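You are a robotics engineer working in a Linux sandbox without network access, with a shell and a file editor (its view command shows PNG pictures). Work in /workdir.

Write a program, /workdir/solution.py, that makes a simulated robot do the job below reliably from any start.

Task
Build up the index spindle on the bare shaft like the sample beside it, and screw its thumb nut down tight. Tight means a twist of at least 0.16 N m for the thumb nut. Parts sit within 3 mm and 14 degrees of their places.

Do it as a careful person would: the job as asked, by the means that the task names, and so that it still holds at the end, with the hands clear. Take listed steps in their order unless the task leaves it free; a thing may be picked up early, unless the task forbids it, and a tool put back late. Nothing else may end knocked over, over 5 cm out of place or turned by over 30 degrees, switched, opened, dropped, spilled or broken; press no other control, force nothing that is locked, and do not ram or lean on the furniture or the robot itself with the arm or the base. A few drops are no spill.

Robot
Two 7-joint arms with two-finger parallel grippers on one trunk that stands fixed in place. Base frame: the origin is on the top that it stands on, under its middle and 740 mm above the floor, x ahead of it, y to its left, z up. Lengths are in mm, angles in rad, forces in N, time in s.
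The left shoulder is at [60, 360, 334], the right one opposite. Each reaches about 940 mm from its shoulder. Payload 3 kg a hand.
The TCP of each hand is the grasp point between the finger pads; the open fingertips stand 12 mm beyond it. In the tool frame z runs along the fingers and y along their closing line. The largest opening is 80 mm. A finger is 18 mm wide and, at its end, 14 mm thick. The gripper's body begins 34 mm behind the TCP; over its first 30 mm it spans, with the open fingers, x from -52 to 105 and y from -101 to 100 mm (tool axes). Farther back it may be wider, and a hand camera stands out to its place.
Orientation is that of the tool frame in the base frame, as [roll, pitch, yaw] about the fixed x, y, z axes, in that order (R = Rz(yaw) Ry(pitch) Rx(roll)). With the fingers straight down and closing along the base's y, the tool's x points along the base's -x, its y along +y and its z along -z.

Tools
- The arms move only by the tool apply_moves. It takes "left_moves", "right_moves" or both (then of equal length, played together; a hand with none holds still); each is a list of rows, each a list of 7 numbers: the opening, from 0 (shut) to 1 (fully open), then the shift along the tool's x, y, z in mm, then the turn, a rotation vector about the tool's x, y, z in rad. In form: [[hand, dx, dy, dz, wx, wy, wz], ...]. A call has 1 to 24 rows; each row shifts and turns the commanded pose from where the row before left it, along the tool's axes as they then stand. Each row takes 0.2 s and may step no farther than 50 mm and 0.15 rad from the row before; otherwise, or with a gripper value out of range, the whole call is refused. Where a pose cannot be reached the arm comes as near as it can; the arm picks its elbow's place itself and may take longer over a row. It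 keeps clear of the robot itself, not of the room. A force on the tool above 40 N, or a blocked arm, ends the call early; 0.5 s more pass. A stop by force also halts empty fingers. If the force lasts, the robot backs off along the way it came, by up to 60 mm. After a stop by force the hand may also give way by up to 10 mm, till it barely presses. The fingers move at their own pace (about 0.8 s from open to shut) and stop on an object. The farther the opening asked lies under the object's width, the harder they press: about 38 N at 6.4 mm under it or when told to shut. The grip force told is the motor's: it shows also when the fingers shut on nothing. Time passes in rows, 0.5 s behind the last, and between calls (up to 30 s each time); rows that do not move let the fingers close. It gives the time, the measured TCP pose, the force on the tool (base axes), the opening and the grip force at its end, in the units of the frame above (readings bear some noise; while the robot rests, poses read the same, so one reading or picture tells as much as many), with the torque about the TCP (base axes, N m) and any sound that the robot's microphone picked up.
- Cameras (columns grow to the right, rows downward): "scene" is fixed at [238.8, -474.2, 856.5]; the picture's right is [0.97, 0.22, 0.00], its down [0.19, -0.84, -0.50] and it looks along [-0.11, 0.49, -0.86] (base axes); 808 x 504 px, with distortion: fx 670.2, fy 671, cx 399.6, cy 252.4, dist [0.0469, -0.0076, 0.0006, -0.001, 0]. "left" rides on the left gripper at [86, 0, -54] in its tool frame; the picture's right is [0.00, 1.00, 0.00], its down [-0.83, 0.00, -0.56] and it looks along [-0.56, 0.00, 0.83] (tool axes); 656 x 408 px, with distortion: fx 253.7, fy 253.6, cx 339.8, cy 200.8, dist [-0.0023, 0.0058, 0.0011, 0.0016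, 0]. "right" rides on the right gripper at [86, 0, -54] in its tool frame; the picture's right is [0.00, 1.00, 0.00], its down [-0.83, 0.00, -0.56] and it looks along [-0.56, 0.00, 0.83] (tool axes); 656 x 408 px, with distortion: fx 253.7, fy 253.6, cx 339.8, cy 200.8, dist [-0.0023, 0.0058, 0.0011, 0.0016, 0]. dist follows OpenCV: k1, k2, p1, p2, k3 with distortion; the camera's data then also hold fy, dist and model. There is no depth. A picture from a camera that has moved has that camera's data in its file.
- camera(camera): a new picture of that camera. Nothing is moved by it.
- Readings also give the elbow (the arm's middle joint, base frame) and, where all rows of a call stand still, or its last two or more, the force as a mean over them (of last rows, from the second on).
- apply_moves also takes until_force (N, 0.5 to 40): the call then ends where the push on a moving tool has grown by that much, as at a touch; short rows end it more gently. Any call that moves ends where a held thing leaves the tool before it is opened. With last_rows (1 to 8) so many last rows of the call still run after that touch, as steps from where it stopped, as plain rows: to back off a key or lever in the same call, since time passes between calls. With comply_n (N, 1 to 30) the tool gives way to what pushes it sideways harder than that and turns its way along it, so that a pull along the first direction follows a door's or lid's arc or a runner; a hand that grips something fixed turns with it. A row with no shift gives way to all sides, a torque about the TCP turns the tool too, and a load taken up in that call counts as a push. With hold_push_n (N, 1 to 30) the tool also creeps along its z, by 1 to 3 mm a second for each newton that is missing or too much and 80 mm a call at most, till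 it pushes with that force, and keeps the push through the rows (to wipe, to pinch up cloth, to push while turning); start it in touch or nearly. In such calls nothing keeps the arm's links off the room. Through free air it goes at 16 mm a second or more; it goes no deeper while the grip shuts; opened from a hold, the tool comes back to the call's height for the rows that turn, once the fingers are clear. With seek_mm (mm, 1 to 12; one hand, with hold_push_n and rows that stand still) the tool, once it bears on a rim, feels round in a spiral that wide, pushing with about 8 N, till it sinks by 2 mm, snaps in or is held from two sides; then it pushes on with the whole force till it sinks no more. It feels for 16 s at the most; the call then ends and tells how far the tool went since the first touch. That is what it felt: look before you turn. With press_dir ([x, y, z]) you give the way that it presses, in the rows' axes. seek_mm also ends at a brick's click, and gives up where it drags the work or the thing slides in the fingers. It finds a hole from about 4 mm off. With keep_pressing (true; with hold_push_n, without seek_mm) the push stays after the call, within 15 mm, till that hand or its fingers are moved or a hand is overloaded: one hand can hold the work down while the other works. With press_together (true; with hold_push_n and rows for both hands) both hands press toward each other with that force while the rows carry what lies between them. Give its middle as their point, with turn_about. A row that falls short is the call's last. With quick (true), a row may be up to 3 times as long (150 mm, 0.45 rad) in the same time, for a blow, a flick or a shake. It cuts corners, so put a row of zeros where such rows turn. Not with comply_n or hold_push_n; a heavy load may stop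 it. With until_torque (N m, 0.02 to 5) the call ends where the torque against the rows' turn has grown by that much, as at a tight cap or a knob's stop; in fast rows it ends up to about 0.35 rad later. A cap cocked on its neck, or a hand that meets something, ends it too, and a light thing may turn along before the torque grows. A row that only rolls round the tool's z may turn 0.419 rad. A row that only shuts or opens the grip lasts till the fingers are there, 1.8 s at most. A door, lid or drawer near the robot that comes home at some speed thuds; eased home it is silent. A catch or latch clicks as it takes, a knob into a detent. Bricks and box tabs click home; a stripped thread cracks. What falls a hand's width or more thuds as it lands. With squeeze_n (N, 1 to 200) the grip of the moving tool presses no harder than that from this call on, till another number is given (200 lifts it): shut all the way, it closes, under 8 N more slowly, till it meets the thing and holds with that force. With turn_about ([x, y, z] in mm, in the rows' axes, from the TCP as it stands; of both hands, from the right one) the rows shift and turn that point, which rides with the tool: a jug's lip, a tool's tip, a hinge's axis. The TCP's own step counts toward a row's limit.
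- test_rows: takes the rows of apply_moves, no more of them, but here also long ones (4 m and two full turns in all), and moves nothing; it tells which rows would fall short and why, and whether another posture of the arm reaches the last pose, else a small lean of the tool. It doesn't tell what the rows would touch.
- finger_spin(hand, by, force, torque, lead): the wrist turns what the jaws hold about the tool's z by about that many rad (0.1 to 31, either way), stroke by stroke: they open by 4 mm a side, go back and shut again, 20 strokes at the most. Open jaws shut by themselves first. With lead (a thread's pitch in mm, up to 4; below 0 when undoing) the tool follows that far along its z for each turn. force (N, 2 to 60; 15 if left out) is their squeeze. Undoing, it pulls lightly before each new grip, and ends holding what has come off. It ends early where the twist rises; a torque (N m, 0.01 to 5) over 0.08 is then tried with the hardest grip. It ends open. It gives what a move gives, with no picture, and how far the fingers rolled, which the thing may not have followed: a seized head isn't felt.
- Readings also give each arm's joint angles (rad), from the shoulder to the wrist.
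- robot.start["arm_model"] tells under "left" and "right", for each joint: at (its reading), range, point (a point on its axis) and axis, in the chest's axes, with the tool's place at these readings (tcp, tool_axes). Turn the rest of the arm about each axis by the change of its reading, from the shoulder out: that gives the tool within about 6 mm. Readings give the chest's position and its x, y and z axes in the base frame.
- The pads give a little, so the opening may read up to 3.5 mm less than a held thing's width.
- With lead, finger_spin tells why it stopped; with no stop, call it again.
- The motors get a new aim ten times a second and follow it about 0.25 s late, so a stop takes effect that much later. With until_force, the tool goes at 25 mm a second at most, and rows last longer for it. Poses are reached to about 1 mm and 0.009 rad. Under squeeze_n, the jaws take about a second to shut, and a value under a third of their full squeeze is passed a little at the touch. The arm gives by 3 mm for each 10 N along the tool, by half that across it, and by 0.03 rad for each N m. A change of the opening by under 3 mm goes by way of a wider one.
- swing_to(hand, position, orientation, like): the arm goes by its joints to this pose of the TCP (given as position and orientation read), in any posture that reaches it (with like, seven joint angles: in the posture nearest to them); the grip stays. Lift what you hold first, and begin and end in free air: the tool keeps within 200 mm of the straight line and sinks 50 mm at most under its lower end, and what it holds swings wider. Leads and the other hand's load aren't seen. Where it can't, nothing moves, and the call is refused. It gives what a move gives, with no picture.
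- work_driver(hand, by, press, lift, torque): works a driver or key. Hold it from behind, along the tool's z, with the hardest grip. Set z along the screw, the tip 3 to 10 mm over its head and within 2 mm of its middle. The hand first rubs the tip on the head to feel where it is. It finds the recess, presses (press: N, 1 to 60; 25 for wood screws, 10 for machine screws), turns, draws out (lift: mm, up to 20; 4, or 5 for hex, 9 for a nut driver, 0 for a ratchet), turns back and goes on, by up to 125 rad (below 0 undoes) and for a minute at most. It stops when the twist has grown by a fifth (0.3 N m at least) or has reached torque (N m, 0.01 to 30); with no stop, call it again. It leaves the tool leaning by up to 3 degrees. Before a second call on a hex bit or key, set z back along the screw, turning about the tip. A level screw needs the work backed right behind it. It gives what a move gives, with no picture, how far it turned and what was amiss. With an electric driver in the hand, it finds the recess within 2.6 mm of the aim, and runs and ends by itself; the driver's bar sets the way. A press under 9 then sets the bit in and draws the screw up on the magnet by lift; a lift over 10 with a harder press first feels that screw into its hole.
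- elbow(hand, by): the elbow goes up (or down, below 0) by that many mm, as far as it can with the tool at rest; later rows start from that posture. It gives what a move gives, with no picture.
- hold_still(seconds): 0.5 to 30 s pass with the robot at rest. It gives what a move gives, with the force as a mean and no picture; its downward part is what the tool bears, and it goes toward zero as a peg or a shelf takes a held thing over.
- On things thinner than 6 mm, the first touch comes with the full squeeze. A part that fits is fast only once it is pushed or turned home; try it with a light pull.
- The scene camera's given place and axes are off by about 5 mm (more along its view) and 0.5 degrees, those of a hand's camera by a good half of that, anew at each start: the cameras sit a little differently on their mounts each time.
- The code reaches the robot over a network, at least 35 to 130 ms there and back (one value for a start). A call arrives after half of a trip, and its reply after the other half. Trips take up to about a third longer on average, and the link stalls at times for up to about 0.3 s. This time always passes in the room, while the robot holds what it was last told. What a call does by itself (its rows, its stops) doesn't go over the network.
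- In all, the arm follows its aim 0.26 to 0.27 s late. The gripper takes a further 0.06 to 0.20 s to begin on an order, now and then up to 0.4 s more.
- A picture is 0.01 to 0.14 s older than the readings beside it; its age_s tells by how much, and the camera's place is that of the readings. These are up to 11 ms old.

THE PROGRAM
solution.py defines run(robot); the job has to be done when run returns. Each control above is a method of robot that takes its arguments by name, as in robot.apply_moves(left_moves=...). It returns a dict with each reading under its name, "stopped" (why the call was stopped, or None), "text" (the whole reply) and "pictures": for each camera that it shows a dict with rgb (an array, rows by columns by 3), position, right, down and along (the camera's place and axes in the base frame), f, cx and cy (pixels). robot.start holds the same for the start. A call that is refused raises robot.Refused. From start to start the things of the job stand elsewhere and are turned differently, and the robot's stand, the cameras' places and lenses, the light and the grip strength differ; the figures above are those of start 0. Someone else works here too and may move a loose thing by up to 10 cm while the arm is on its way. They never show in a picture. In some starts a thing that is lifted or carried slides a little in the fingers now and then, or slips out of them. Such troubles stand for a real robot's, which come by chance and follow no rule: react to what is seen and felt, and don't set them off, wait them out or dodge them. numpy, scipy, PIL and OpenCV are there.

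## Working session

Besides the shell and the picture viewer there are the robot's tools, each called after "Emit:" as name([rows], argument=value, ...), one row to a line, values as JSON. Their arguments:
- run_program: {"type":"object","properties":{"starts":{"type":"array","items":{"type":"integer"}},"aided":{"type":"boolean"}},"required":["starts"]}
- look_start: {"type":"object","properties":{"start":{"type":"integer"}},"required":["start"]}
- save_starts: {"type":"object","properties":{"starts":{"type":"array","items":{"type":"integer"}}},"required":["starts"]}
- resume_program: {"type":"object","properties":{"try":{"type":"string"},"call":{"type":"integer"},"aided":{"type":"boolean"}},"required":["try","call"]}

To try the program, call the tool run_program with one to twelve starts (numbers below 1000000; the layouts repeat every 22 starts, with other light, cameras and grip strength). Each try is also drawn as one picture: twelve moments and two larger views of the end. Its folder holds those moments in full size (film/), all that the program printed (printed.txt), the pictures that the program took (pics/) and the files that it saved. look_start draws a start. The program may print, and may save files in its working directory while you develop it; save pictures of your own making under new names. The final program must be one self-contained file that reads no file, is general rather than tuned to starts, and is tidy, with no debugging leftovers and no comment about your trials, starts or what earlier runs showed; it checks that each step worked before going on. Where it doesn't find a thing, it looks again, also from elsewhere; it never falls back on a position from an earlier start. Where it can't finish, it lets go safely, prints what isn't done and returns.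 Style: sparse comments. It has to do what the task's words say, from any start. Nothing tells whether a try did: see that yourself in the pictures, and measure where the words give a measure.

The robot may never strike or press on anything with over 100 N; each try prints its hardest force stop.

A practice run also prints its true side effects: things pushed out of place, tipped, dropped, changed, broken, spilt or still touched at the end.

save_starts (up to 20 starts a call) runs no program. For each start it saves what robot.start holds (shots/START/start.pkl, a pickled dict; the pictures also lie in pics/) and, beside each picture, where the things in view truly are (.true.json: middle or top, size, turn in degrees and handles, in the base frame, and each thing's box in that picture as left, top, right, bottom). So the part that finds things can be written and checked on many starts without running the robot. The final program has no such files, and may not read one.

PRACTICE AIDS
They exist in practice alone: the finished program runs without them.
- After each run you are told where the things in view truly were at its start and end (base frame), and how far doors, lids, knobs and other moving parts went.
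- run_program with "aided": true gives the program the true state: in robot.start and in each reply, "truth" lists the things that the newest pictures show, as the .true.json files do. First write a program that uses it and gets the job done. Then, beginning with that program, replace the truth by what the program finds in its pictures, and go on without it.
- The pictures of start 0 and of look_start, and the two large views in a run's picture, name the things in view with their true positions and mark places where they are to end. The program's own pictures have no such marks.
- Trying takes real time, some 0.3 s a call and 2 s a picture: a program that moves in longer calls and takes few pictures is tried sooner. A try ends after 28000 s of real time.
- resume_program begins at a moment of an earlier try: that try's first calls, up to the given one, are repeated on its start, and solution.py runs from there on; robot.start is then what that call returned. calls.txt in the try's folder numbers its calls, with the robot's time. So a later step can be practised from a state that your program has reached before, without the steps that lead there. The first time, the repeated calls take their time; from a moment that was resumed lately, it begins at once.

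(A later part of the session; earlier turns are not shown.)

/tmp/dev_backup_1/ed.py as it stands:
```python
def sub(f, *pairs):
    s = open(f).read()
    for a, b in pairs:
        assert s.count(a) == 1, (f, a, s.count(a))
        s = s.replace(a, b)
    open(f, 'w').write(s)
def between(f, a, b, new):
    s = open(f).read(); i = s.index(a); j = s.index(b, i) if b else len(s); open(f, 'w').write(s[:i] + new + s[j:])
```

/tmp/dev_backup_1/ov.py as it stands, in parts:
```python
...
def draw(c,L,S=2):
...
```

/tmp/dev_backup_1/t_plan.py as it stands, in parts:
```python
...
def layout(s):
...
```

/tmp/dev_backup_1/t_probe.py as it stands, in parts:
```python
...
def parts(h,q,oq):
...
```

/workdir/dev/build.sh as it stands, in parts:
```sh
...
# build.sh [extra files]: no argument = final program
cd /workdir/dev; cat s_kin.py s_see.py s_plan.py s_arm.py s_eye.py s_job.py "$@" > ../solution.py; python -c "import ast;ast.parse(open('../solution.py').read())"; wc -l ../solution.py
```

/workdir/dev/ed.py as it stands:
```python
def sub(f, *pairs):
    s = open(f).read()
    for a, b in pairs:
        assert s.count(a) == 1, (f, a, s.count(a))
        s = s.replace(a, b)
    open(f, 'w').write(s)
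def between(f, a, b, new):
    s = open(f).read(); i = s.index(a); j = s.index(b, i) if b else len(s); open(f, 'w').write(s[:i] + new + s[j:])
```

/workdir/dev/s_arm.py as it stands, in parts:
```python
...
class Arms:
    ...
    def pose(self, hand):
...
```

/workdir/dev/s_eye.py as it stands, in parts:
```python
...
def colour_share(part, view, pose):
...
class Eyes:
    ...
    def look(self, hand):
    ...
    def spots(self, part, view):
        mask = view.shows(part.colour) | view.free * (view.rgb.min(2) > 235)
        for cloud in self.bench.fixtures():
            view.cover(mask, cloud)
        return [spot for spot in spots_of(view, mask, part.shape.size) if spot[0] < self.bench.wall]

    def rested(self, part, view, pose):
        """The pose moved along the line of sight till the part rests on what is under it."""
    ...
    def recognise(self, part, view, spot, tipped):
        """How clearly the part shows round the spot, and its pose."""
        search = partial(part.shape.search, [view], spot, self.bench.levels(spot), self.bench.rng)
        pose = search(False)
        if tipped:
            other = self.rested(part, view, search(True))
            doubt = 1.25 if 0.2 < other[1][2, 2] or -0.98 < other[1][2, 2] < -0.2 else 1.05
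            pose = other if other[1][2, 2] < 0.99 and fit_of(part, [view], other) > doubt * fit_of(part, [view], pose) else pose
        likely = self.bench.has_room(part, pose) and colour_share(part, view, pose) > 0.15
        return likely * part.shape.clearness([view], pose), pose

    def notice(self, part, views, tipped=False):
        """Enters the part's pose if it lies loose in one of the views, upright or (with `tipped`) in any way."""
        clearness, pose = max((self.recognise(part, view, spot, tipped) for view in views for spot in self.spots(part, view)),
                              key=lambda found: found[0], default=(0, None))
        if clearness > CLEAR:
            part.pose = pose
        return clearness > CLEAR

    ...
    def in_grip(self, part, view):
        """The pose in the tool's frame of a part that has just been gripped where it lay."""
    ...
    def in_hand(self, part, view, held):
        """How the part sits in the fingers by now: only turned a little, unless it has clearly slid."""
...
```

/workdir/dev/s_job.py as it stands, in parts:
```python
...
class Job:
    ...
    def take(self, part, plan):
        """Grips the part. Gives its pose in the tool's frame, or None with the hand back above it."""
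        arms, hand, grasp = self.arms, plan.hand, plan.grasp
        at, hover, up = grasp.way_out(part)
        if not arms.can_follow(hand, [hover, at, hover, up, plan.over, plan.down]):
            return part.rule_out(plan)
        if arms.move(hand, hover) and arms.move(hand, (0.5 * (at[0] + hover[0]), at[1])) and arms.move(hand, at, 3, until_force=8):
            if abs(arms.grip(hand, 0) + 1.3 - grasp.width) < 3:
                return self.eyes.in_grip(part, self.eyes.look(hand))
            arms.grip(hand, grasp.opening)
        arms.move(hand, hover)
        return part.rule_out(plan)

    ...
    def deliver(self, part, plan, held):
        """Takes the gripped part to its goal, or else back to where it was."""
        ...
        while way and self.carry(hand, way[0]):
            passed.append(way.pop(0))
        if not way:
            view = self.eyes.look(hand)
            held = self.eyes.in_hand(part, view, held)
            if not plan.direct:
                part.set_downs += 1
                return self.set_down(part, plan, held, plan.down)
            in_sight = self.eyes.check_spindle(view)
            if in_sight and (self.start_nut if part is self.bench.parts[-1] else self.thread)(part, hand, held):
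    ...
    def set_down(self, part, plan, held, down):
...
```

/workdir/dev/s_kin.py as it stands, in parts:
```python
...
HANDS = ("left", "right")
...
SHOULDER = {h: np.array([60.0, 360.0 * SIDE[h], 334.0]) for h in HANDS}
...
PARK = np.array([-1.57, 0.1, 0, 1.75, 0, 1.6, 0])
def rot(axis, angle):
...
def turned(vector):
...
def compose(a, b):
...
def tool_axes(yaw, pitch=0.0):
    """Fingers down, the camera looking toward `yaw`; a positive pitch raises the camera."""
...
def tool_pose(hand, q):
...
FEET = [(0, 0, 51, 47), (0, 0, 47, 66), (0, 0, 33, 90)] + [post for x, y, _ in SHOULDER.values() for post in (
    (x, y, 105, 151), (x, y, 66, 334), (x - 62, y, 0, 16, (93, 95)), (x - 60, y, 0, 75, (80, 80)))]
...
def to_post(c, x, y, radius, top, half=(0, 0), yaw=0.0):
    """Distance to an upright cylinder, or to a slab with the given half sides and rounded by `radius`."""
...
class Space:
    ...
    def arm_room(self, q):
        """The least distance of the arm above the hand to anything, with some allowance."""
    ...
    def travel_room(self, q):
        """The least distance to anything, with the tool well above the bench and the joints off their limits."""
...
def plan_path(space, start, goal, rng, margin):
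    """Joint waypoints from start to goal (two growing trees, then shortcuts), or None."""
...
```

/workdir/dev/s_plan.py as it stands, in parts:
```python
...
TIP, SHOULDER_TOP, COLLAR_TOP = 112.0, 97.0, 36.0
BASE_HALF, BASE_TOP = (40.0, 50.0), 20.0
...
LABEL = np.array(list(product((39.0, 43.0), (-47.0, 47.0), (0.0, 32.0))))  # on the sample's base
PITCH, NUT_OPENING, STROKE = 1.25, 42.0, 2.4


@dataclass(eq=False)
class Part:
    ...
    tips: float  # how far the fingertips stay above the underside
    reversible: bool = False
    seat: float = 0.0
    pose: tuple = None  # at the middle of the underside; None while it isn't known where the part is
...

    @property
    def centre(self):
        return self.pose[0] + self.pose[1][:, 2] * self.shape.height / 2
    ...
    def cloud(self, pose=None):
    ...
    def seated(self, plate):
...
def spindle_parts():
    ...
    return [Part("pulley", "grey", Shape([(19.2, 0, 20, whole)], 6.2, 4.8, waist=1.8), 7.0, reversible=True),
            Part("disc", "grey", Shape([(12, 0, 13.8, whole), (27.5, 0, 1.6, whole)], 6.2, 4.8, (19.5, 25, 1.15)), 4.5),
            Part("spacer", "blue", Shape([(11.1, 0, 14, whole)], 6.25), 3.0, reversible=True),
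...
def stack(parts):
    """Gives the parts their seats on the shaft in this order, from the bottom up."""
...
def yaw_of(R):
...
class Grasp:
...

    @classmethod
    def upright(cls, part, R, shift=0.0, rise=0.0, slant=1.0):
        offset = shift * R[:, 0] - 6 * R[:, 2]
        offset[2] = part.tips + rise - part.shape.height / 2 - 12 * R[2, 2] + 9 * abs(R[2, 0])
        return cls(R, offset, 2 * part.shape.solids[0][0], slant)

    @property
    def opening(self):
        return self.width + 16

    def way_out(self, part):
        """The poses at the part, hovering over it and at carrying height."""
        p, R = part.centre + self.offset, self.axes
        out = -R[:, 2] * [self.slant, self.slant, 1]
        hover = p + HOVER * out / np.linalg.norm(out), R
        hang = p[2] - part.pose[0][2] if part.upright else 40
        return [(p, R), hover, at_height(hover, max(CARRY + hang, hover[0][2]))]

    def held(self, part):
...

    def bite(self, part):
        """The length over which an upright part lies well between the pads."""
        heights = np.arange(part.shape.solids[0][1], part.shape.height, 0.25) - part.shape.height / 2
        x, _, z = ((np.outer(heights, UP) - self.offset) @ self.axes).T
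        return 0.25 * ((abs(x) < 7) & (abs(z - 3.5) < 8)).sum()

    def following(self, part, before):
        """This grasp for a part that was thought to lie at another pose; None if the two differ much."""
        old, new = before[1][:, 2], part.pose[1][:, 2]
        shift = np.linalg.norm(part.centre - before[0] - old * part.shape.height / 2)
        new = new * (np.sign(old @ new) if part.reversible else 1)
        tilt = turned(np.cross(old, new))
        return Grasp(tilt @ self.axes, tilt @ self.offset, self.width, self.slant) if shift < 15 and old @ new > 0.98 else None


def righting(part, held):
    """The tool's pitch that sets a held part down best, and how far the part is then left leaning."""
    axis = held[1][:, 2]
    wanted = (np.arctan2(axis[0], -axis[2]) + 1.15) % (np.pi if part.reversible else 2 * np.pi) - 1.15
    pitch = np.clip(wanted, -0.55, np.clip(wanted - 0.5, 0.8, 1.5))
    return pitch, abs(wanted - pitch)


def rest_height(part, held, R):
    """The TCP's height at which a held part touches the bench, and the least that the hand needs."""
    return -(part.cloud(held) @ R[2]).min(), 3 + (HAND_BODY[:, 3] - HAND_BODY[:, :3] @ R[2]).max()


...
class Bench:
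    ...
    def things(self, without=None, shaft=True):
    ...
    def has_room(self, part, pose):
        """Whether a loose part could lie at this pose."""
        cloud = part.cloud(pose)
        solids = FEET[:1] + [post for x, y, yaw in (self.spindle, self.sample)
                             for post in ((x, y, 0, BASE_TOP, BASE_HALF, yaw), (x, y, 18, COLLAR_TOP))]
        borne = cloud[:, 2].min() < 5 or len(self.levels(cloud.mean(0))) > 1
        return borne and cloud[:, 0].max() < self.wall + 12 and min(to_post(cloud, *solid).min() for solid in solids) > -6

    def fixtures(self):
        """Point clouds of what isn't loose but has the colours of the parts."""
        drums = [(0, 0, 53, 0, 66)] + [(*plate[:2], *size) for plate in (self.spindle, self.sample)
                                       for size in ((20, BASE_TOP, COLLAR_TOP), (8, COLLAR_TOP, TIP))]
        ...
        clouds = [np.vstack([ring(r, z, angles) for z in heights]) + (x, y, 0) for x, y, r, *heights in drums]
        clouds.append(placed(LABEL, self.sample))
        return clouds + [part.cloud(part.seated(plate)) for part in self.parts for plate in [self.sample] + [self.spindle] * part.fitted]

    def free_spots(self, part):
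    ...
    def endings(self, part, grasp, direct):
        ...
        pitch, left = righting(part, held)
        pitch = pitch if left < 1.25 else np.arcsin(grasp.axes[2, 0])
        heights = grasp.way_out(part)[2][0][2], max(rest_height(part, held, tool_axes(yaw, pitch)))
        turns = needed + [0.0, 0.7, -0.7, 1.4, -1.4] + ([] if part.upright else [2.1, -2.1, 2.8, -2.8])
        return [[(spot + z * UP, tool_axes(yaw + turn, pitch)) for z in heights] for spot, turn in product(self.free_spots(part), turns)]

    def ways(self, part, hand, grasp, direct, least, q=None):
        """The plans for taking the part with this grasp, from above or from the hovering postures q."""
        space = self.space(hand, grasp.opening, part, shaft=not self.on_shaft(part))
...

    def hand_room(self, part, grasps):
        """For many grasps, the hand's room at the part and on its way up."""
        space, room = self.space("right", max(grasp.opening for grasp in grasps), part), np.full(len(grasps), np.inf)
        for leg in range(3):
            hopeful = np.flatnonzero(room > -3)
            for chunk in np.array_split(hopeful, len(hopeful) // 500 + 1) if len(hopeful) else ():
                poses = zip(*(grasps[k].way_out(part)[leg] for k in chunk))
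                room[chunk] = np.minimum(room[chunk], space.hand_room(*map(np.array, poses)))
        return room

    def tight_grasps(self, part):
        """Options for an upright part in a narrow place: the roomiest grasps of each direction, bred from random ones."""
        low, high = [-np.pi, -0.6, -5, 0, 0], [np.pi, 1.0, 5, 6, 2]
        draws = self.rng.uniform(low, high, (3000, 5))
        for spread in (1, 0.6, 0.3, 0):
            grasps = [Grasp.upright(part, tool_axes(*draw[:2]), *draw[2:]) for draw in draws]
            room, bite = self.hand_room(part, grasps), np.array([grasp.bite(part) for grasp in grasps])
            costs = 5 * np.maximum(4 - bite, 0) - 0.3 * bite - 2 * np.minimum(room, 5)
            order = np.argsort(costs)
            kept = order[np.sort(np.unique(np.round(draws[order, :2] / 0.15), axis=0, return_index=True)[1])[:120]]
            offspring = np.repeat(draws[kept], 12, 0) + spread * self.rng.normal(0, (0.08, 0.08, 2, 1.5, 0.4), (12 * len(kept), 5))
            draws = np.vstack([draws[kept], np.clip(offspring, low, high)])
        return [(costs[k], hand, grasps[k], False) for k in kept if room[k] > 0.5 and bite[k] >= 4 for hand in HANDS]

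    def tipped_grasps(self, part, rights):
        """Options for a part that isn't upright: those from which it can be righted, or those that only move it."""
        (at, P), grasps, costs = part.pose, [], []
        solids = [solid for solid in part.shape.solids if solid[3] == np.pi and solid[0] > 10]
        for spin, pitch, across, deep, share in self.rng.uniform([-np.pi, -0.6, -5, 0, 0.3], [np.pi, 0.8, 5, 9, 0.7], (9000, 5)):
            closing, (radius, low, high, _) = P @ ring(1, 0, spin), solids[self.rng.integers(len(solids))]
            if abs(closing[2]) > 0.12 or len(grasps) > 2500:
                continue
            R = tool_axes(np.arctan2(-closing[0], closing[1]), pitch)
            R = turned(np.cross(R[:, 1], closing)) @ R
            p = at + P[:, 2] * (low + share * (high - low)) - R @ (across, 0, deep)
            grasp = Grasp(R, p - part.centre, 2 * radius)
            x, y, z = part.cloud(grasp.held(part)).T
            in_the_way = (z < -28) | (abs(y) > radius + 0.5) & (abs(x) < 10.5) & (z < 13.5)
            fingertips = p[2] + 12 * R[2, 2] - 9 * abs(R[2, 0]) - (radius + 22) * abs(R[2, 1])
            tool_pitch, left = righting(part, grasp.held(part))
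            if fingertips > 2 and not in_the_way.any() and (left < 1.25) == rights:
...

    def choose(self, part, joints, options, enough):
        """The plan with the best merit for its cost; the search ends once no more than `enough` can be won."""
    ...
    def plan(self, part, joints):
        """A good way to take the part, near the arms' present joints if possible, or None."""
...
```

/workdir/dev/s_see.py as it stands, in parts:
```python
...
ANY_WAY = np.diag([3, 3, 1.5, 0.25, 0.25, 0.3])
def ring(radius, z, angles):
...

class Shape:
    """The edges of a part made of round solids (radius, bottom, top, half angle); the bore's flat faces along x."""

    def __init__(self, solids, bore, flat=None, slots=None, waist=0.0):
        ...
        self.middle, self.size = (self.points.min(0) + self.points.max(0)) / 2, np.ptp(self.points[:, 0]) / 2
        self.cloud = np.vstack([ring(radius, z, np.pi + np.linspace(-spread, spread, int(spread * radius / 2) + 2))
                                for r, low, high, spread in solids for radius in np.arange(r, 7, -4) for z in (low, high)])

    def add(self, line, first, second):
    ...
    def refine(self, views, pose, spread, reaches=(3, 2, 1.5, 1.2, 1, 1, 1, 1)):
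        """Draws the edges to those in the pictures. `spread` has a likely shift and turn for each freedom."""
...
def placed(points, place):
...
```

View /tmp/a.png

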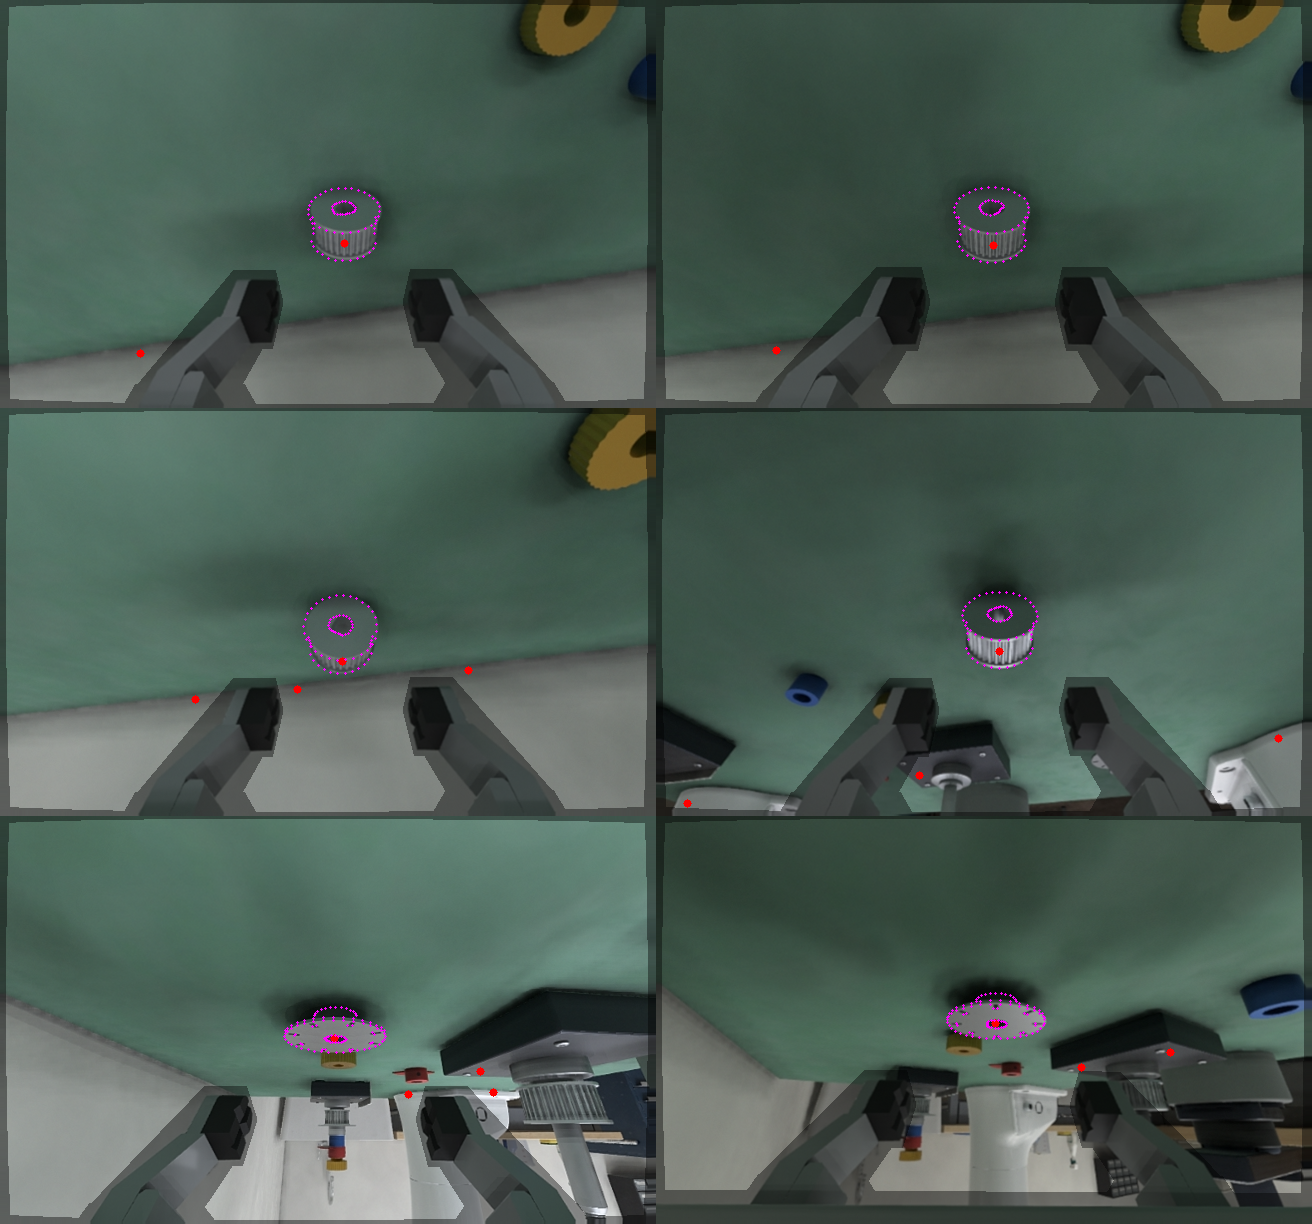

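```bash
cd /workdir/dev; cp -r /workdir/dev /tmp/dev_backup_$(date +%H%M) 2>/dev/null; python - <<'E'
from ed import *
between('s_plan.py', '    @property\n    def opening(self):', '    def way_out', '''    @classmethod
    def tipped(cls, part, solid, R, share, across, deep):
        """A grasp with about the axes R that closes square to the part's axis, round one of its solids."""
        axis, (radius, low, high, _) = part.pose[1][:, 2], solid
        closing = R[:, 1] - (R[:, 1] @ axis) * axis
        R = Rotation.align_vectors([closing], [R[:, 1]])[0].as_matrix() @ R
        return cls(R, axis * (low + share * (high - low) - part.shape.height / 2) - R @ (across, 0, deep), 2 * radius)

    @property
    def opening(self):
        return self.width + 16

    @property
    def pitch(self):
        return np.arcsin(self.axes[2, 0])

''')
between('s_plan.py', '    def bite(self, part):', '    def following', '''    def bite(self, part):
        """The length over which the part lies well between the pads, and how much more it should be."""
        (at, R), (_, low, high, _) = self.held(part), next(solid for solid in part.shape.solids if 2 * solid[0] == self.width)
        x, _, z = (at + np.outer(np.linspace(low, high, 50), R[:, 2])).T
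        length = (high - low) * np.mean((abs(x) < 7) & (abs(z - 3.5) < 8))
        return length, min(4, high - low) - length

    def finger_room(self, part):
        """The fingers' distance to the bench and to what stands out from the part."""
        (x, y, z), R = part.cloud(self.held(part)).T, self.axes
        tips = (part.centre + self.offset)[2] + 12 * R[2, 2] - 9 * abs(R[2, 0]) - (self.width / 2 + 22) * abs(R[2, 1])
        return min(tips - 1, np.where(abs(y) > self.width / 2 + 0.5, np.maximum(abs(x) - 10, z - 13), z + 30).min())

''')
between('s_plan.py', '    def hand_room(self, part, grasps):', '    def choose', '''    def hand_room(self, part, grasps):
        """For many grasps, the hand's room at the part and on its way up."""
        space = self.space("right", max(grasp.opening for grasp in grasps), part)
        room = np.array([grasp.finger_room(part) for grasp in grasps])
        for leg in range(3):
            hopeful = np.flatnonzero(room > -3)
            for chunk in np.array_split(hopeful, len(hopeful) // 500 + 1) if len(hopeful) else ():
                poses = zip(*(grasps[k].way_out(part)[leg] for k in chunk))
                room[chunk] = np.minimum(room[chunk], space.hand_room(*map(np.array, poses)))
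        return room

    def breed(self, part, make, low, high, drawback=lambda grasp: 0.0):
        """Options with the best grasp of each direction, bred from random ones. `make` takes the tool's
        axes and more numbers, which lie between low and high."""
        low, high = np.array([-np.pi, -0.6, *low]), np.array([np.pi, 1.0, *high])
        draws = self.rng.uniform(low, high, (2000, len(low)))
        for spread in (0.25, 0.15, 0.08, 0.04, 0):
            grasps = [make(tool_axes(*draw[:2]), *draw[2:]) for draw in draws]
            room, (bite, lack) = self.hand_room(part, grasps), np.transpose([grasp.bite(part) for grasp in grasps])
            costs = 5 * np.maximum(lack, 0) - 0.3 * bite - 2 * np.minimum(room, 5) + 6 * np.maximum(1 - room, 0)
            costs += [drawback(grasp) for grasp in grasps]
            order, directions = np.argsort(costs), np.round([(yaw_of(grasp.axes), grasp.pitch) for grasp in grasps] / np.array(0.15))
            kept = order[np.sort(np.unique(directions[order], axis=0, return_index=True)[1])[:120]]
            steps = self.rng.normal(size=(8 * len(kept), len(low))) * spread * np.r_[0.4, 0.4, (high - low)[2:]]
            draws = np.vstack([draws[kept], np.clip(np.repeat(draws[kept], 8, 0) + steps, low, high)])
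        return [(costs[k], hand, grasps[k], False) for k in kept if room[k] > 0.5 and lack[k] <= 0 for hand in HANDS]

    def tight_grasps(self, part):
        """Options for an upright part in a narrow place."""
        return self.breed(part, partial(Grasp.upright, part), [-5, 0, 0], [5, 6, 2])

    def tipped_grasps(self, part, rights):
        """Options for a part that isn't upright: those from which it can be righted, or those that only move it."""
        def drawback(grasp):
            pitch, left = righting(part, grasp.held(part))
            touch, needed = rest_height(part, grasp.held(part), tool_axes(0, pitch))
            falling = 30 * max(left - 0.6, 0) + 3 * left + 0.1 * max(needed - touch, 0)
            return 40 * abs(grasp.axes[2, 1]) + 3 * abs(grasp.pitch) + rights * falling

        solids = [solid for solid in part.shape.solids if solid[3] == np.pi and solid[0] > 10]
        options = [option for solid in solids for option in self.breed(part, partial(Grasp.tipped, part, solid), [0.2, -5, 0], [0.8, 5, 10], drawback)]
        return [(cost, hand, grasp, direct) for cost, hand, grasp, direct in options
                if abs(grasp.axes[2, 1]) < 0.15 and (righting(part, grasp.held(part))[1] < STEEPEST) == rights]

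''')
sub('s_plan.py', ('''        pitch = pitch if left < 1.25 else np.arcsin(grasp.axes[2, 0])
        heights = grasp.way_out(part)[2][0][2], max(rest_height(part, held, tool_axes(yaw, pitch)))
        turns = needed + [0.0, 0.7, -0.7, 1.4, -1.4] + ([] if part.upright else [2.1, -2.1, 2.8, -2.8])
''', '''        turns = needed + [0.0, 0.7, -0.7, 1.4, -1.4] + ([] if part.upright else [2.1, -2.1, 2.8, -2.8])
        if left >= STEEPEST:
            pitch, turns = grasp.pitch, self.rng.permutation(turns[1:])
        heights = grasp.way_out(part)[2][0][2], max(rest_height(part, held, tool_axes(yaw, pitch)))
'''), ("PITCH, NUT_OPENING, STROKE = 1.25, 42.0, 2.4\n", "PITCH, NUT_OPENING, STROKE = 1.25, 42.0, 2.4\nSTEEPEST = 1.2  # the lean from which a part that is let go still falls upright\n"))
E
cat > t_tip.py <<'E'
from t_plan import *
def rest(p, R, xy):
    c = p.shape.cloud @ R.T; return np.array([*xy, -c[:, 2].min()]), R
def tipped_pose(p, kind, xy, rng):
    spin = rng.uniform(0, 2 * np.pi)
    if kind == 'flip': R = rot(1, np.pi) @ rot(2, spin)
    elif p.name == 'disc': R = rot(1, np.pi / 2 + np.arctan2(15.5, 12.2)) @ rot(2, spin)
    elif p.name == 'flag': R = rot(1, np.pi / 2) @ rot(2, rng.choice([-1, 1]) * np.radians(55.6))
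    else: R = rot(1, np.pi / 2) @ rot(2, spin)
    return rest(p, rot(2, rng.uniform(0, 2 * np.pi)) @ R, xy)
if __name__ == '__main__':
  rng = np.random.default_rng(int(sys.argv[1]))
  for n, kind in [(3, 'flip'), (3, 'side'), (1, 'flip'), (1, 'side'), (4, 'flip'), (4, 'side'), (0, 'side'), (2, 'side')] * int(sys.argv[2]):
    s = int(rng.integers(22)); b = layout(s) or layout(s + 22); p = b.parts[n]
    for q in b.parts[:n]: q.pose = q.seated(b.spindle)
    while True:
        xy = rng.uniform([90, -250], [400, 250]); p.pose = tipped_pose(p, kind, xy, rng)
        if min(to_post(p.cloud(), *t).min() for t in b.things(p) + FEET) > 3: break
    J = {h: PARK.copy() for h in HANDS}; out = []
    for k in range(5):
        t = time.time(); plan = b.plan(p, J)
        if plan is None: out.append('NONE'); break
        g = plan.grasp; pitch, left = righting(p, g.held(p)); touch, need = rest_height(p, g.held(p), plan.down[1])
        out.append('%s m%.0f yaw %.1f p%.2f>%.2f left %.2f bite %.1f room %.1f drop %.0f %.0fs' % (plan.hand[0], plan.merit, yaw_of(g.axes), g.pitch, np.arcsin(plan.down[1][2, 0]), left, g.bite(p)[0], g.finger_room(p), plan.down[0][2] - touch, time.time() - t))
        if left < STEEPEST: break
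        p.pose = compose(plan.down, g.held(p))
    print(s, p.name, kind, xy.round(), ' | '.join(out), flush=True)
E
export OMP_NUM_THREADS=1; (timeout 500 python t_tip.py 1 2 > /tmp/t1.txt 2>&1 &); timeout 500 python t_tip.py 2 2 > /tmp/t2.txt 2>&1; sleep 20; cat /tmp/t1.txt /tmp/t2.txt
```

```text
10 flag flip [ 385. -178.] NONE
11 flag side [221. 164.] NONE
Traceback (most recent call last):
  File "/workdir/dev/t_tip.py", line 14, in <module>
    s = int(rng.integers(22)); b = layout(s) or layout(s + 22); p = b.parts[n]
                                                                    ^^^^^^^
AttributeError: 'NoneType' object has no attribute 'parts'
```

```bash
cd /workdir/dev; export OMP_NUM_THREADS=1; cat /tmp/t2.txt; python - <<'E'
from t_tip import *
print([s for s in range(22) if not (layout(s) or layout(s+22))])
rng = np.random.default_rng(0)
b = layout(11); p = b.parts[3]; p.pose = tipped_pose(p, 'flip', [280, -100], rng)
for q in b.parts[:3]: q.pose = q.seated(b.spindle)
t=time.time(); o = b.tipped_grasps(p, True); print(len(o), time.time()-t)
for c,h,g,_ in sorted(o, key=lambda o:o[0])[:20:2]: print('%.1f'%c, yaw_of(g.axes), g.pitch, g.bite(p), g.finger_room(p), g.offset)
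o = b.tipped_grasps(p, False); print(len(o))
for c,h,g,_ in sorted(o, key=lambda o:o[0])[:20:2]: print('%.1f'%c, yaw_of(g.axes), g.pitch, g.bite(p), g.finger_room(p), g.offset)
E
```

```text
Traceback (most recent call last):
  File "/workdir/dev/t_tip.py", line 14, in <module>
    s = int(rng.integers(22)); b = layout(s) or layout(s + 22); p = b.parts[n]
                                                                    ^^^^^^^
AttributeError: 'NoneType' object has no attribute 'parts'
[18]
4 6.214436292648315
18.2 -2.2269985256596874 -0.5650907619346157 (np.float64(4.692), np.float64(-0.6920000000000002)) 0.9823240857641362 [ 5.59  7.26 10.04]
18.6 -2.2843583837138968 -0.5052865348628869 (np.float64(4.416), np.float64(-0.41600000000000037)) 1.6318978333613798 [ 5.89  6.81 10.59]
74
-8.4 -2.3083115498397726 0.01223215955280407 (np.float64(9.108), np.float64(-5.1080000000000005)) 2.8420635881928966 [3.32 3.65 9.19]
-7.8 0.8288193015561052 -0.03691547074182907 (np.float64(9.108), np.float64(-5.1080000000000005)) 2.6058851192360866 [3.17 3.46 9.47]
-7.8 0.8382987449303474 0.19217028981663947 (np.float64(6.624), np.float64(-2.6239999999999997)) 3.2046258277366624 [ 4.51  5.02 10.8 ]
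-7.8 -2.329939477118531 -0.0024152140491495097 (np.float64(8.832), np.float64(-4.832000000000001)) 2.5878405178826753 [3.45 3.64 9.61]
-7.6 -2.324899759184686 -0.17499764304506335 (np.float64(6.9), np.float64(-2.9000000000000004)) 3.035935543921358 [ 4.45  4.74 10.58]
-7.5 -2.3268975773344924 -0.18233997343558261 (np.float64(6.9), np.float64(-2.9000000000000004)) 2.977678714388267 [ 4.47  4.74 10.56]
-7.4 0.814997927954987 -0.04102489967277298 (np.float64(9.108), np.float64(-5.1080000000000005)) 2.3992074431021813 [3.21 3.4  9.39]
-7.2 -2.297781763032813 0.08227710403034191 (np.float64(8.004), np.float64(-4.004)) 2.5200164291319247 [ 2.97  3.34 10.76]
-7.0 -2.3134917478019674 -0.27129749300766565 (np.float64(5.5200000000000005), np.float64(-1.5200000000000005)) 3.082107348090709 [ 5.    5.45 11.16]
-6.6 -2.329959323598165 0.0763253450726994 (np.float64(7.176000000000001), np.float64(-3.176000000000001)) 2.351648307812992 [ 3.06  3.22 11.58]
```

```bash
cd /workdir/dev; python - <<'E'
from ed import *
between('s_plan.py', '    @classmethod\n    def tipped(', '    @property\n    def opening', '''    @classmethod
    def tipped(cls, part, R, across, deep):
        """A grasp with about the axes R that closes along the part's axis or square to it, on whatever lies between."""
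        along = (R[:, 1] @ part.pose[1][:, 2]) * part.pose[1][:, 2]
        closing = along if along @ along > 0.5 else R[:, 1] - along
        R = turned(np.cross(R[:, 1], closing) / np.linalg.norm(closing)) @ R
        y = cls(R, -R @ (across, 0, deep), 0).between_fingers(part)[1]
        return cls(R, -R @ (across, -(y.min() + y.max()) / 2, deep), np.ptp(y))

''')
between('s_plan.py', '    def bite(self, part):', '    def following', '''    def between_fingers(self, part):
        """The tool coordinates of those points of the part that the closing fingers may meet."""
        at, R = self.held(part)
        points = at[:, None] + R @ part.shape.skin.T
        return points[:, (abs(points[0]) < 10.3) & (points[2] < 13.3)]

    def bite(self, part):
        """How far within the pads' rims the part is touched from both sides."""
        x, y, z = self.between_fingers(part)
        near, far = y < y.min() + 0.1, y > y.max() - 0.1
        facing = (np.hypot(x[near, None] - x[far], z[near, None] - z[far]) < 2).any(1)
        return np.max(8.5 - np.maximum(abs(x), abs(z - 3.5))[near][facing], initial=-2) if z.min() > -30 else -2

    def tip_height(self, part):
        R = self.axes
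        return (part.centre + self.offset)[2] + 12 * R[2, 2] - 9 * abs(R[2, 0]) - (self.width / 2 + 22) * abs(R[2, 1])

''')
sub('s_plan.py', ("room = np.array([grasp.finger_room(part) for grasp in grasps])", "room = np.array([2 * grasp.tip_height(part) - 3 for grasp in grasps])"),
("""            room, (bite, lack) = self.hand_room(part, grasps), np.transpose([grasp.bite(part) for grasp in grasps])
            costs = 5 * np.maximum(lack, 0) - 0.3 * bite - 2 * np.minimum(room, 5) + 6 * np.maximum(1 - room, 0)
""", """            room, bite = self.hand_room(part, grasps), np.array([grasp.bite(part) for grasp in grasps])
            costs = 6 * np.maximum(3 - bite, 0) + 6 * np.maximum(1 - room, 0) - 0.7 * bite - 2 * np.minimum(room, 5)
"""), ("if room[k] > 0.5 and lack[k] <= 0 for", "if room[k] > 0.5 and bite[k] > 2.3 for"),
("""        solids = [solid for solid in part.shape.solids if solid[3] == np.pi and solid[0] > 10]
        options = [option for solid in solids for option in self.breed(part, partial(Grasp.tipped, part, solid), [0.2, -5, 0], [0.8, 5, 10], drawback)]
""", """        options = self.breed(part, partial(Grasp.tipped, part), [-8, 0], [8, 14], drawback)
"""),
("""    return pitch, abs(wanted - pitch)
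""", """    return pitch, abs(wanted - pitch) if abs(axis[1]) < 0.5 else np.pi / 2
"""),
("R = turned(np.cross(R[:, 1], closing) / np.linalg.norm(closing)) @ R\n", "side = np.cross(closing, R[:, 2])\n        R = np.stack([v / np.linalg.norm(v) for v in (side, closing, np.cross(side, closing))], 1)\n"))
sub('s_see.py', ("""        self.cloud = np.vstack([ring(radius, z, np.pi + np.linspace(-spread, spread, int(spread * radius / 2) + 2))
                                for r, low, high, spread in solids for radius in np.arange(r, 7, -4) for z in (low, high)])
""", """        self.cloud, self.skin = surface(solids, 4, 20), surface(solids, 1.2, 1.2)
"""), ('''class Shape:
''', '''def surface(solids, step, rise):
    """Points on the faces and the sides of round solids."""
    rings = [(radius, z, spread) for r, low, high, spread in solids for radius in np.arange(r, 7, -step)
             for z in np.linspace(low, high, 1 + int(np.ceil((high - low) / rise)) if radius == r else 2)]
    return np.vstack([ring(r, z, np.pi + np.linspace(-spread, spread, int(2 * spread * r / step) + 2)) for r, z, spread in rings])


class Shape:
'''))
E
sed -i "s/g.bite(p)\[0\], g.finger_room(p)/g.bite(p), g.tip_height(p)/; s/s = int(rng.integers(22));/s = int(rng.integers(18));/; s/m%.0f yaw/m%.0f w%.0f yaw/; s/plan.merit, yaw_of/plan.merit, g.width, yaw_of/" t_tip.py
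export OMP_NUM_THREADS=1; (timeout 560 python t_tip.py 1 2 > /tmp/t1.txt 2>&1 &); timeout 560 python t_tip.py 2 2 > /tmp/t2.txt 2>&1; sleep 15; cat /tmp/t1.txt /tmp/t2.txt
```

```text
8 flag flip [ 385. -178.] l m6 w40 yaw -0.1 p-0.56>1.50 left 1.08 bite 6.4 room 4.2 drop 43 10s
9 flag side [221. 164.] r m6 w40 yaw -3.0 p0.09>1.16 left 0.50 bite 8.1 room 4.3 drop 24 6s
9 disc flip [324.  19.] r m5 w55 yaw 1.7 p-0.57>1.50 left 1.07 bite 5.5 room 5.8 drop 33 27s
2 disc side [ 231. -183.] l m6 w55 yaw -1.9 p-0.56>1.42 left 0.50 bite 7.8 room 7.8 drop 35 15s
5 thumb nut flip [171. 125.] l m6 w28 yaw -2.8 p-0.56>1.50 left 1.08 bite 4.1 room 4.0 drop 46 8s
2 thumb nut side [388. 112.] l m20 w14 yaw 0.2 p-0.11>-0.11 left 1.57 bite 8.5 room 8.2 drop 0 8s | l m6 w28 yaw -2.8 p-0.11>0.96 left 0.50 bite 8.3 room 5.3 drop 0 5s
17 pulley side [140. 235.] r m11 w20 yaw 2.3 p-0.16>-0.16 left 1.57 bite 8.4 room 17.7 drop 0 15s | l m6 w38 yaw 2.8 p-0.02>1.06 left 0.50 bite 8.4 room 9.0 drop 1 9s
7 spacer side [331.  57.] l m6 w22 yaw 0.2 p-0.08>0.99 left 0.50 bite 7.6 room 4.0 drop 5 5s
11 flag flip [254. -20.] l m6 w40 yaw -2.1 p-0.57>1.50 left 1.07 bite 6.1 room 4.6 drop 29 8s
13 flag side [ 274. -120.] l m6 w24 yaw 0.1 p-0.04>1.03 left 0.50 bite 8.2 room 4.6 drop 3 7s
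12 disc flip [ 323. -176.] r m5 w55 yaw -1.1 p-0.58>1.50 left 1.07 bite 5.0 room 6.1 drop 31 32s
9 disc side [ 334. -154.] r m6 w55 yaw -1.8 p-0.56>1.42 left 0.50 bite 5.7 room 3.9 drop 32 19s
8 thumb nut flip [355. 181.] r m6 w28 yaw 1.1 p-0.57>1.50 left 1.07 bite 3.4 room 4.9 drop 44 9s
1 thumb nut side [ 175. -246.] r m6 w28 yaw 1.4 p0.69>1.50 left 0.76 bite 7.5 room 4.5 drop 39 6s
15 flag flip [ 316. -156.] l m6 w40 yaw -1.3 p-0.56>1.50 left 1.08 bite 6.6 room 3.9 drop 42 16s
4 flag side [294.  31.] l m6 w24 yaw 1.1 p-0.05>1.02 left 0.50 bite 8.3 room 4.5 drop 3 6s
7 disc flip [221.  67.] l m6 w55 yaw -2.3 p-0.55>1.50 left 1.09 bite 6.7 room 4.3 drop 30 8s
6 disc side [148. -77.] l m6 w55 yaw 2.5 p-0.53>1.45 left 0.50 bite 8.1 room 6.9 drop 35 8s
7 thumb nut flip [330. -91.] l m6 w28 yaw -1.6 p-0.56>1.50 left 1.08 bite 4.1 room 4.1 drop 45 10s
10 thumb nut side [ 123. -198.] l m15 w14 yaw -2.3 p0.01>0.01 left 1.57 bite 8.3 room 12.8 drop 0 8s | l m6 w28 yaw 0.3 p-0.18>0.89 left 0.50 bite 8.2 room 5.8 drop 0 6s
12 pulley side [301. 175.] r m8 w38 yaw 2.6 p-0.03>1.04 left 0.50 bite 8.3 room 12.2 drop 0 8s
10 spacer side [274. 181.] r m6 w22 yaw 2.5 p-0.04>1.03 left 0.50 bite 8.0 room 4.1 drop 4 6s
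9 flag flip [280. 165.] r m3 w40 yaw 2.1 p-0.55>1.50 left 1.09 bite 6.8 room 4.0 drop 28 31s
11 flag side [ 252. -142.] l m6 w24 yaw -2.9 p-0.07>1.00 left 0.50 bite 8.0 room 4.0 drop 1 6s
9 disc flip [392.  46.] r m4 w55 yaw 0.4 p-0.49>1.50 left 1.16 bite 4.5 room 7.1 drop 30 26s
12 disc side [ 151. -164.] l m2 w55 yaw 0.7 p0.09>1.50 left 1.07 bite 8.2 room 6.6 drop 28 18s
2 thumb nut flip [ 96. 166.] r m6 w28 yaw 2.8 p-0.55>1.50 left 1.09 bite 3.5 room 4.1 drop 46 9s
2 thumb nut side [241.  60.] l m6 w28 yaw 2.7 p-0.09>0.98 left 0.50 bite 8.4 room 5.6 drop 2 4s
14 pulley side [268.  59.] l m6 w38 yaw -0.2 p0.01>1.08 left 0.50 bite 8.2 room 12.4 drop 0 9s
13 spacer side [160.  95.] l m6 w22 yaw -2.9 p-0.48>0.80 left 0.30 bite 5.7 room 4.3 drop 0 5s
```

```bash
cd /workdir/dev; python - <<'E'
from ed import *
between('s_plan.py', 'def righting(', 'def rest_height', '''def righting(part, held):
    """The tool's pitch that sets a held part down best, and how far from its aim the part then leans.
    A narrow part that is upside down is first only laid on its side."""
    axis = held[1][:, 2]
    wanted = (np.arctan2(axis[0], -axis[2]) + 1.15) % (np.pi if part.reversible else 2 * np.pi) - 1.15
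    if part.pose[1][2, 2] < -0.9 and part.steady < 1:
        return wanted - 1.52, np.pi * (wanted > 2.9)
    pitch = np.clip(wanted, -0.55, np.clip(wanted - 0.5, 0.8, 1.42))
    return pitch, abs(wanted - pitch) if abs(axis[1]) < 0.5 else np.pi


''')
sub('s_plan.py', ("STEEPEST = 1.2  # the lean from which a part that is let go still falls upright\n", ""),
("if left >= STEEPEST:", "if left >= part.steady:"), ("< STEEPEST) == rights", "< part.steady) == rights"),
("    reversible: bool = False\n", "    steady: float = 0.85  # the lean from which it falls upright\n    reversible: bool = False\n"),
("(19.5, 25, 1.15)), 4.5),", "(19.5, 25, 1.15)), 4.5, steady=1.25),"),
("falling = 30 * max(left - 0.6, 0) + 3 * left + 0.1 * max(needed - touch, 0)", "falling = 30 * max(left - 0.6, 0) + 3 * left + 0.3 * max(needed - touch, 0)"),
("""        solids = FEET[:1] + [post for x, y, yaw in (self.spindle, self.sample)
                             for post in ((x, y, 0, BASE_TOP, BASE_HALF, yaw), (x, y, 18, COLLAR_TOP))]
""", """        solids = FEET[:1] + [(x, y, 70, z) for x, y, z in SHOULDER.values()]
        solids += [post for x, y, yaw in (self.spindle, self.sample) for post in ((x, y, 0, BASE_TOP, BASE_HALF, yaw), (x, y, 18, COLLAR_TOP))]
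"""),
('''    def fixtures(self):
        """Point clouds of what isn't loose but has the colours of the parts."""
''', '''    def lookalikes(self, part):
        """Point clouds of the other things that may have the part's colour."""
'''),
("""        clouds.append(placed(LABEL, self.sample))
        return clouds + [part.cloud(part.seated(plate)) for part in self.parts for plate in [self.sample] + [self.spindle] * part.fitted]
""", """        clouds += [placed(LABEL, self.sample)] + [other.cloud(other.seated(self.sample)) for other in self.parts]
        return clouds + [other.cloud() for other in self.parts if other.fitted or other.pose and other is not part and other.colour == part.colour]
"""))
sub('s_eye.py', ("self.bench.fixtures()", "self.bench.lookalikes(part)"),
("""        likely = self.bench.has_room(part, pose) and colour_share(part, view, pose) > 0.15
        return likely * part.shape.clearness([view], pose), pose
""", """        return self.credit(part, view, pose), pose

    def confirm(self, part, view):
        \"\"\"Like recognise, for a part that was last seen tipped; it needn't show as clearly in the same place.\"\"\"
        pose = self.rested(part, view, part.shape.refine([view], part.pose, ANY_WAY))
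        return self.credit(part, view, pose) + 0.15, pose

    def credit(self, part, view, pose):
        likely = self.bench.has_room(part, pose) and colour_share(part, view, pose) > 0.15
        return likely * part.shape.clearness([view], pose)
"""),
("""        clearness, pose = max((self.recognise(part, view, spot, tipped) for view in views for spot in self.spots(part, view)),
                              key=lambda found: found[0], default=(0, None))
""", """        found = [self.recognise(part, view, spot, tipped) for view in views for spot in self.spots(part, view)]
        found += [self.confirm(part, view) for view in views if part.pose and not part.upright]
        clearness, pose = max(found, key=lambda sighting: sighting[0], default=(0, None))
"""))
sub('s_job.py', ("                return self.eyes.in_grip(part, self.eyes.look(hand))\n", "                return self.eyes.in_grip(part, self.eyes.look(hand)) if plan.direct else grasp.held(part)\n"),
("""        if not way:
            view = self.eyes.look(hand)
            held = self.eyes.in_hand(part, view, held)
            if not plan.direct:
                part.set_downs += 1
                return self.set_down(part, plan, held, plan.down)
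""", """        if not (way or plan.direct):
            part.set_downs += 1
            return self.set_down(part, plan, held, plan.down)
        if not way:
            view = self.eyes.look(hand)
            held = self.eyes.in_hand(part, view, held)
"""))
E
sed -i 's/if left < STEEPEST: break/if 0 < left < p.steady or p.upright: break/; s/    p.pose = compose(plan.down, g.held(p))/    at, R = compose(plan.down, g.held(p)); p.pose = rest(p, R, at[:2]) if left else rest(p, rot(2, np.arctan2(R[1, 2], R[0, 2])) @ rot(1, np.pi \/ 2) @ rot(2, .97), at[:2])/' t_tip.py
export OMP_NUM_THREADS=1; (timeout 560 python t_tip.py 3 2 > /tmp/t1.txt 2>&1 &); timeout 560 python t_tip.py 4 2 > /tmp/t2.txt 2>&1; sleep 15; cat /tmp/t1.txt /tmp/t2.txt
```

```text
14 flag flip [163. 151.] r m6 w40 yaw -2.5 p-0.48>1.14 left 0.00 bite 7.1 room 4.0 drop 2 7s | l m11 w24 yaw -2.5 p-0.13>0.94 left 0.50 bite 8.0 room 4.1 drop 0 7s
1 flag side [224. -10.] l m8 w24 yaw -2.4 p-0.10>0.97 left 0.50 bite 8.3 room 4.0 drop 0 7s
13 disc flip [ 306. -104.] l m6 w55 yaw -0.9 p-0.56>1.42 left 1.17 bite 6.5 room 4.0 drop 22 10s
16 disc side [ 330. -235.] l m6 w55 yaw -0.8 p-0.49>1.42 left 0.56 bite 8.3 room 6.6 drop 31 8s
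5 thumb nut flip [118.  80.] r m6 w28 yaw -1.9 p-0.56>1.06 left 0.00 bite 3.9 room 4.1 drop 11 6s | l m16 w28 yaw 1.6 p-0.19>0.88 left 0.50 bite 8.3 room 4.9 drop 0 6s
10 thumb nut side [347.  79.] r m6 w28 yaw 2.0 p0.14>1.21 left 0.50 bite 8.1 room 5.3 drop 27 5s
11 pulley side [223. 129.] r m8 w38 yaw -2.5 p-0.03>1.04 left 0.50 bite 8.4 room 12.2 drop 0 9s
10 spacer side [212. -10.] l m7 w22 yaw 1.2 p-0.09>0.98 left 0.50 bite 6.9 room 4.3 drop 0 6s
15 flag flip [181. 186.] r m6 w40 yaw -2.6 p-0.53>1.09 left 0.00 bite 5.1 room 3.3 drop 0 6s | l m6 w24 yaw 1.5 p-0.04>1.03 left 0.50 bite 7.3 room 5.5 drop 2 8s
7 flag side [ 280. -152.] l m6 w24 yaw 1.6 p-0.07>1.00 left 0.50 bite 7.7 room 4.3 drop 1 7s
3 disc flip [266. 211.] l m6 w55 yaw -2.4 p-0.56>1.42 left 1.16 bite 6.9 room 4.0 drop 22 10s
13 disc side [142. 232.] NONE
9 thumb nut flip [334. 145.] r m6 w28 yaw 1.1 p-0.56>1.06 left 0.00 bite 3.4 room 4.0 drop 10 9s | l m7 w28 yaw 1.1 p-0.13>0.95 left 0.50 bite 8.0 room 5.9 drop 0 5s
17 thumb nut side [ 116. -153.] l m8 w28 yaw 2.3 p-0.12>0.95 left 0.50 bite 8.2 room 5.6 drop 0 5s
8 pulley side [ 310. -143.] l m12 w38 yaw -1.8 p-0.05>1.02 left 0.50 bite 8.5 room 9.8 drop 0 9s
2 spacer side [298.  85.] l m6 w22 yaw -2.8 p-0.09>0.98 left 0.50 bite 6.7 room 4.0 drop 0 5s
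13 flag flip [207. 151.] l m6 w40 yaw 2.6 p-0.52>1.10 left 0.00 bite 4.6 room 4.0 drop 1 8s | l m6 w24 yaw -1.6 p-0.08>0.99 left 0.50 bite 8.0 room 4.5 drop 1 7s
16 flag side [259. 201.] l m14 w24 yaw 1.8 p-0.34>0.80 left 0.43 bite 5.6 room 4.3 drop 0 7s
7 disc flip [395. -65.] r m6 w55 yaw -0.5 p-0.52>1.42 left 1.20 bite 5.3 room 4.1 drop 19 16s
10 disc side [279. 102.] r m5 w55 yaw 1.0 p-0.43>1.42 left 0.63 bite 8.0 room 6.7 drop 31 11s
3 thumb nut flip [131.  -1.] l m6 w28 yaw 2.3 p-0.56>1.06 left 0.00 bite 4.1 room 4.0 drop 11 5s | l m8 w28 yaw -1.8 p-0.18>0.89 left 0.50 bite 8.3 room 4.8 drop 0 5s
6 thumb nut side [ 198. -138.] l m9 w28 yaw 0.9 p-0.20>0.87 left 0.50 bite 8.4 room 4.0 drop 0 5s
17 pulley side [381.  41.] l m14 w38 yaw -0.4 p-0.10>0.97 left 0.50 bite 8.4 room 8.1 drop 0 9s
0 spacer side [299. -12.] l m13 w22 yaw 1.2 p-0.13>0.94 left 0.50 bite 7.1 room 4.1 drop 0 6s
8 flag flip [ 329. -155.] l m9 w40 yaw -1.4 p-0.53>1.10 left 0.00 bite 6.8 room 4.1 drop 0 8s | l m6 w24 yaw -1.4 p-0.07>1.00 left 0.50 bite 7.5 room 5.0 drop 2 8s
17 flag side [159. 231.] r m11 w40 yaw 2.4 p-0.03>-0.03 left 3.26 bite 8.3 room 4.3 drop 0 11s | l m11 w24 yaw 1.4 p-0.11>0.96 left 0.50 bite 7.5 room 4.0 drop 0 7s
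9 disc flip [103. 208.] r m5 w55 yaw 2.3 p-0.56>1.42 left 1.17 bite 5.0 room 4.1 drop 19 13s
13 disc side [223.  -0.] l m6 w55 yaw 2.6 p-0.44>1.42 left 0.62 bite 3.0 room 7.2 drop 26 8s
2 thumb nut flip [185. 154.] l m6 w28 yaw -3.0 p-0.57>1.06 left 0.00 bite 3.6 room 4.5 drop 11 5s | l m9 w28 yaw -2.3 p-0.19>0.88 left 0.50 bite 8.3 room 4.7 drop 0 5s
7 thumb nut side [362. 209.] l m16 w28 yaw 0.5 p0.00>0.00 left 3.29 bite 8.4 room 5.6 drop 0 8s | r m7 w28 yaw 0.8 p-0.20>0.87 left 0.50 bite 8.3 room 4.9 drop 0 7s
0 pulley side [ 283. -131.] l m7 w38 yaw -2.7 p-0.01>1.06 left 0.50 bite 8.4 room 10.2 drop 0 8s
14 spacer side [307.  13.] l m6 w22 yaw -2.6 p-0.08>1.00 left 0.50 bite 7.3 room 4.0 drop 0 5s
```

```bash
cd /workdir/dev; python - <<'E'
from ed import *
sub('s_plan.py', ("np.clip(wanted - 0.5, 0.8, 1.42)", "np.clip(wanted - part.steady + 0.35, 0.8, 1.42)"), ("30 * max(left - 0.6, 0)", "30 * max(left - part.steady + 0.3, 0)"))
E
export OMP_NUM_THREADS=1; cat > t_p3.py <<'E'
from t_plan import *
b = layout(12); 
for q in b.parts[:3]: q.pose = q.seated(b.spindle)
a, g = np.array([0.59, 1.21, 1.11, 1.27, -0.98, 2.35, -0.35]), np.array([1.74, -0.01, -0.7, 2.57, -0.01, 0.61, -2.95])
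b.parts[3].pose = np.array([276, -18.8, 13.8]), rot(0, np.pi)
sp = b.space('left', 40); print(tool_pose('left', a), sp.travel_room(np.array([a, g])), sp.arm_room(a[None]))
for m in (22, 22, 15, 15):
    t = time.time(); p = plan_path(sp, a, g, b.rng, m); print(m, p and len(p), time.time() - t)
E
python t_p3.py; grep -n -A12 "^768.* plan flag" ../runs/027_start12/trace.txt | cut -c1-250
```

```text
(array([ 298.53, -116.6 ,  161.88]), array([[ 0.45,  0.89,  0.05],
       [ 0.4 , -0.25,  0.88],
       [ 0.8 , -0.38, -0.47]])) [18.23 73.7 ] [18.23]
22 6 1.3826751708984375
22 4 0.770322322845459
15 4 1.0327394008636475
15 3 1.08740234375
```

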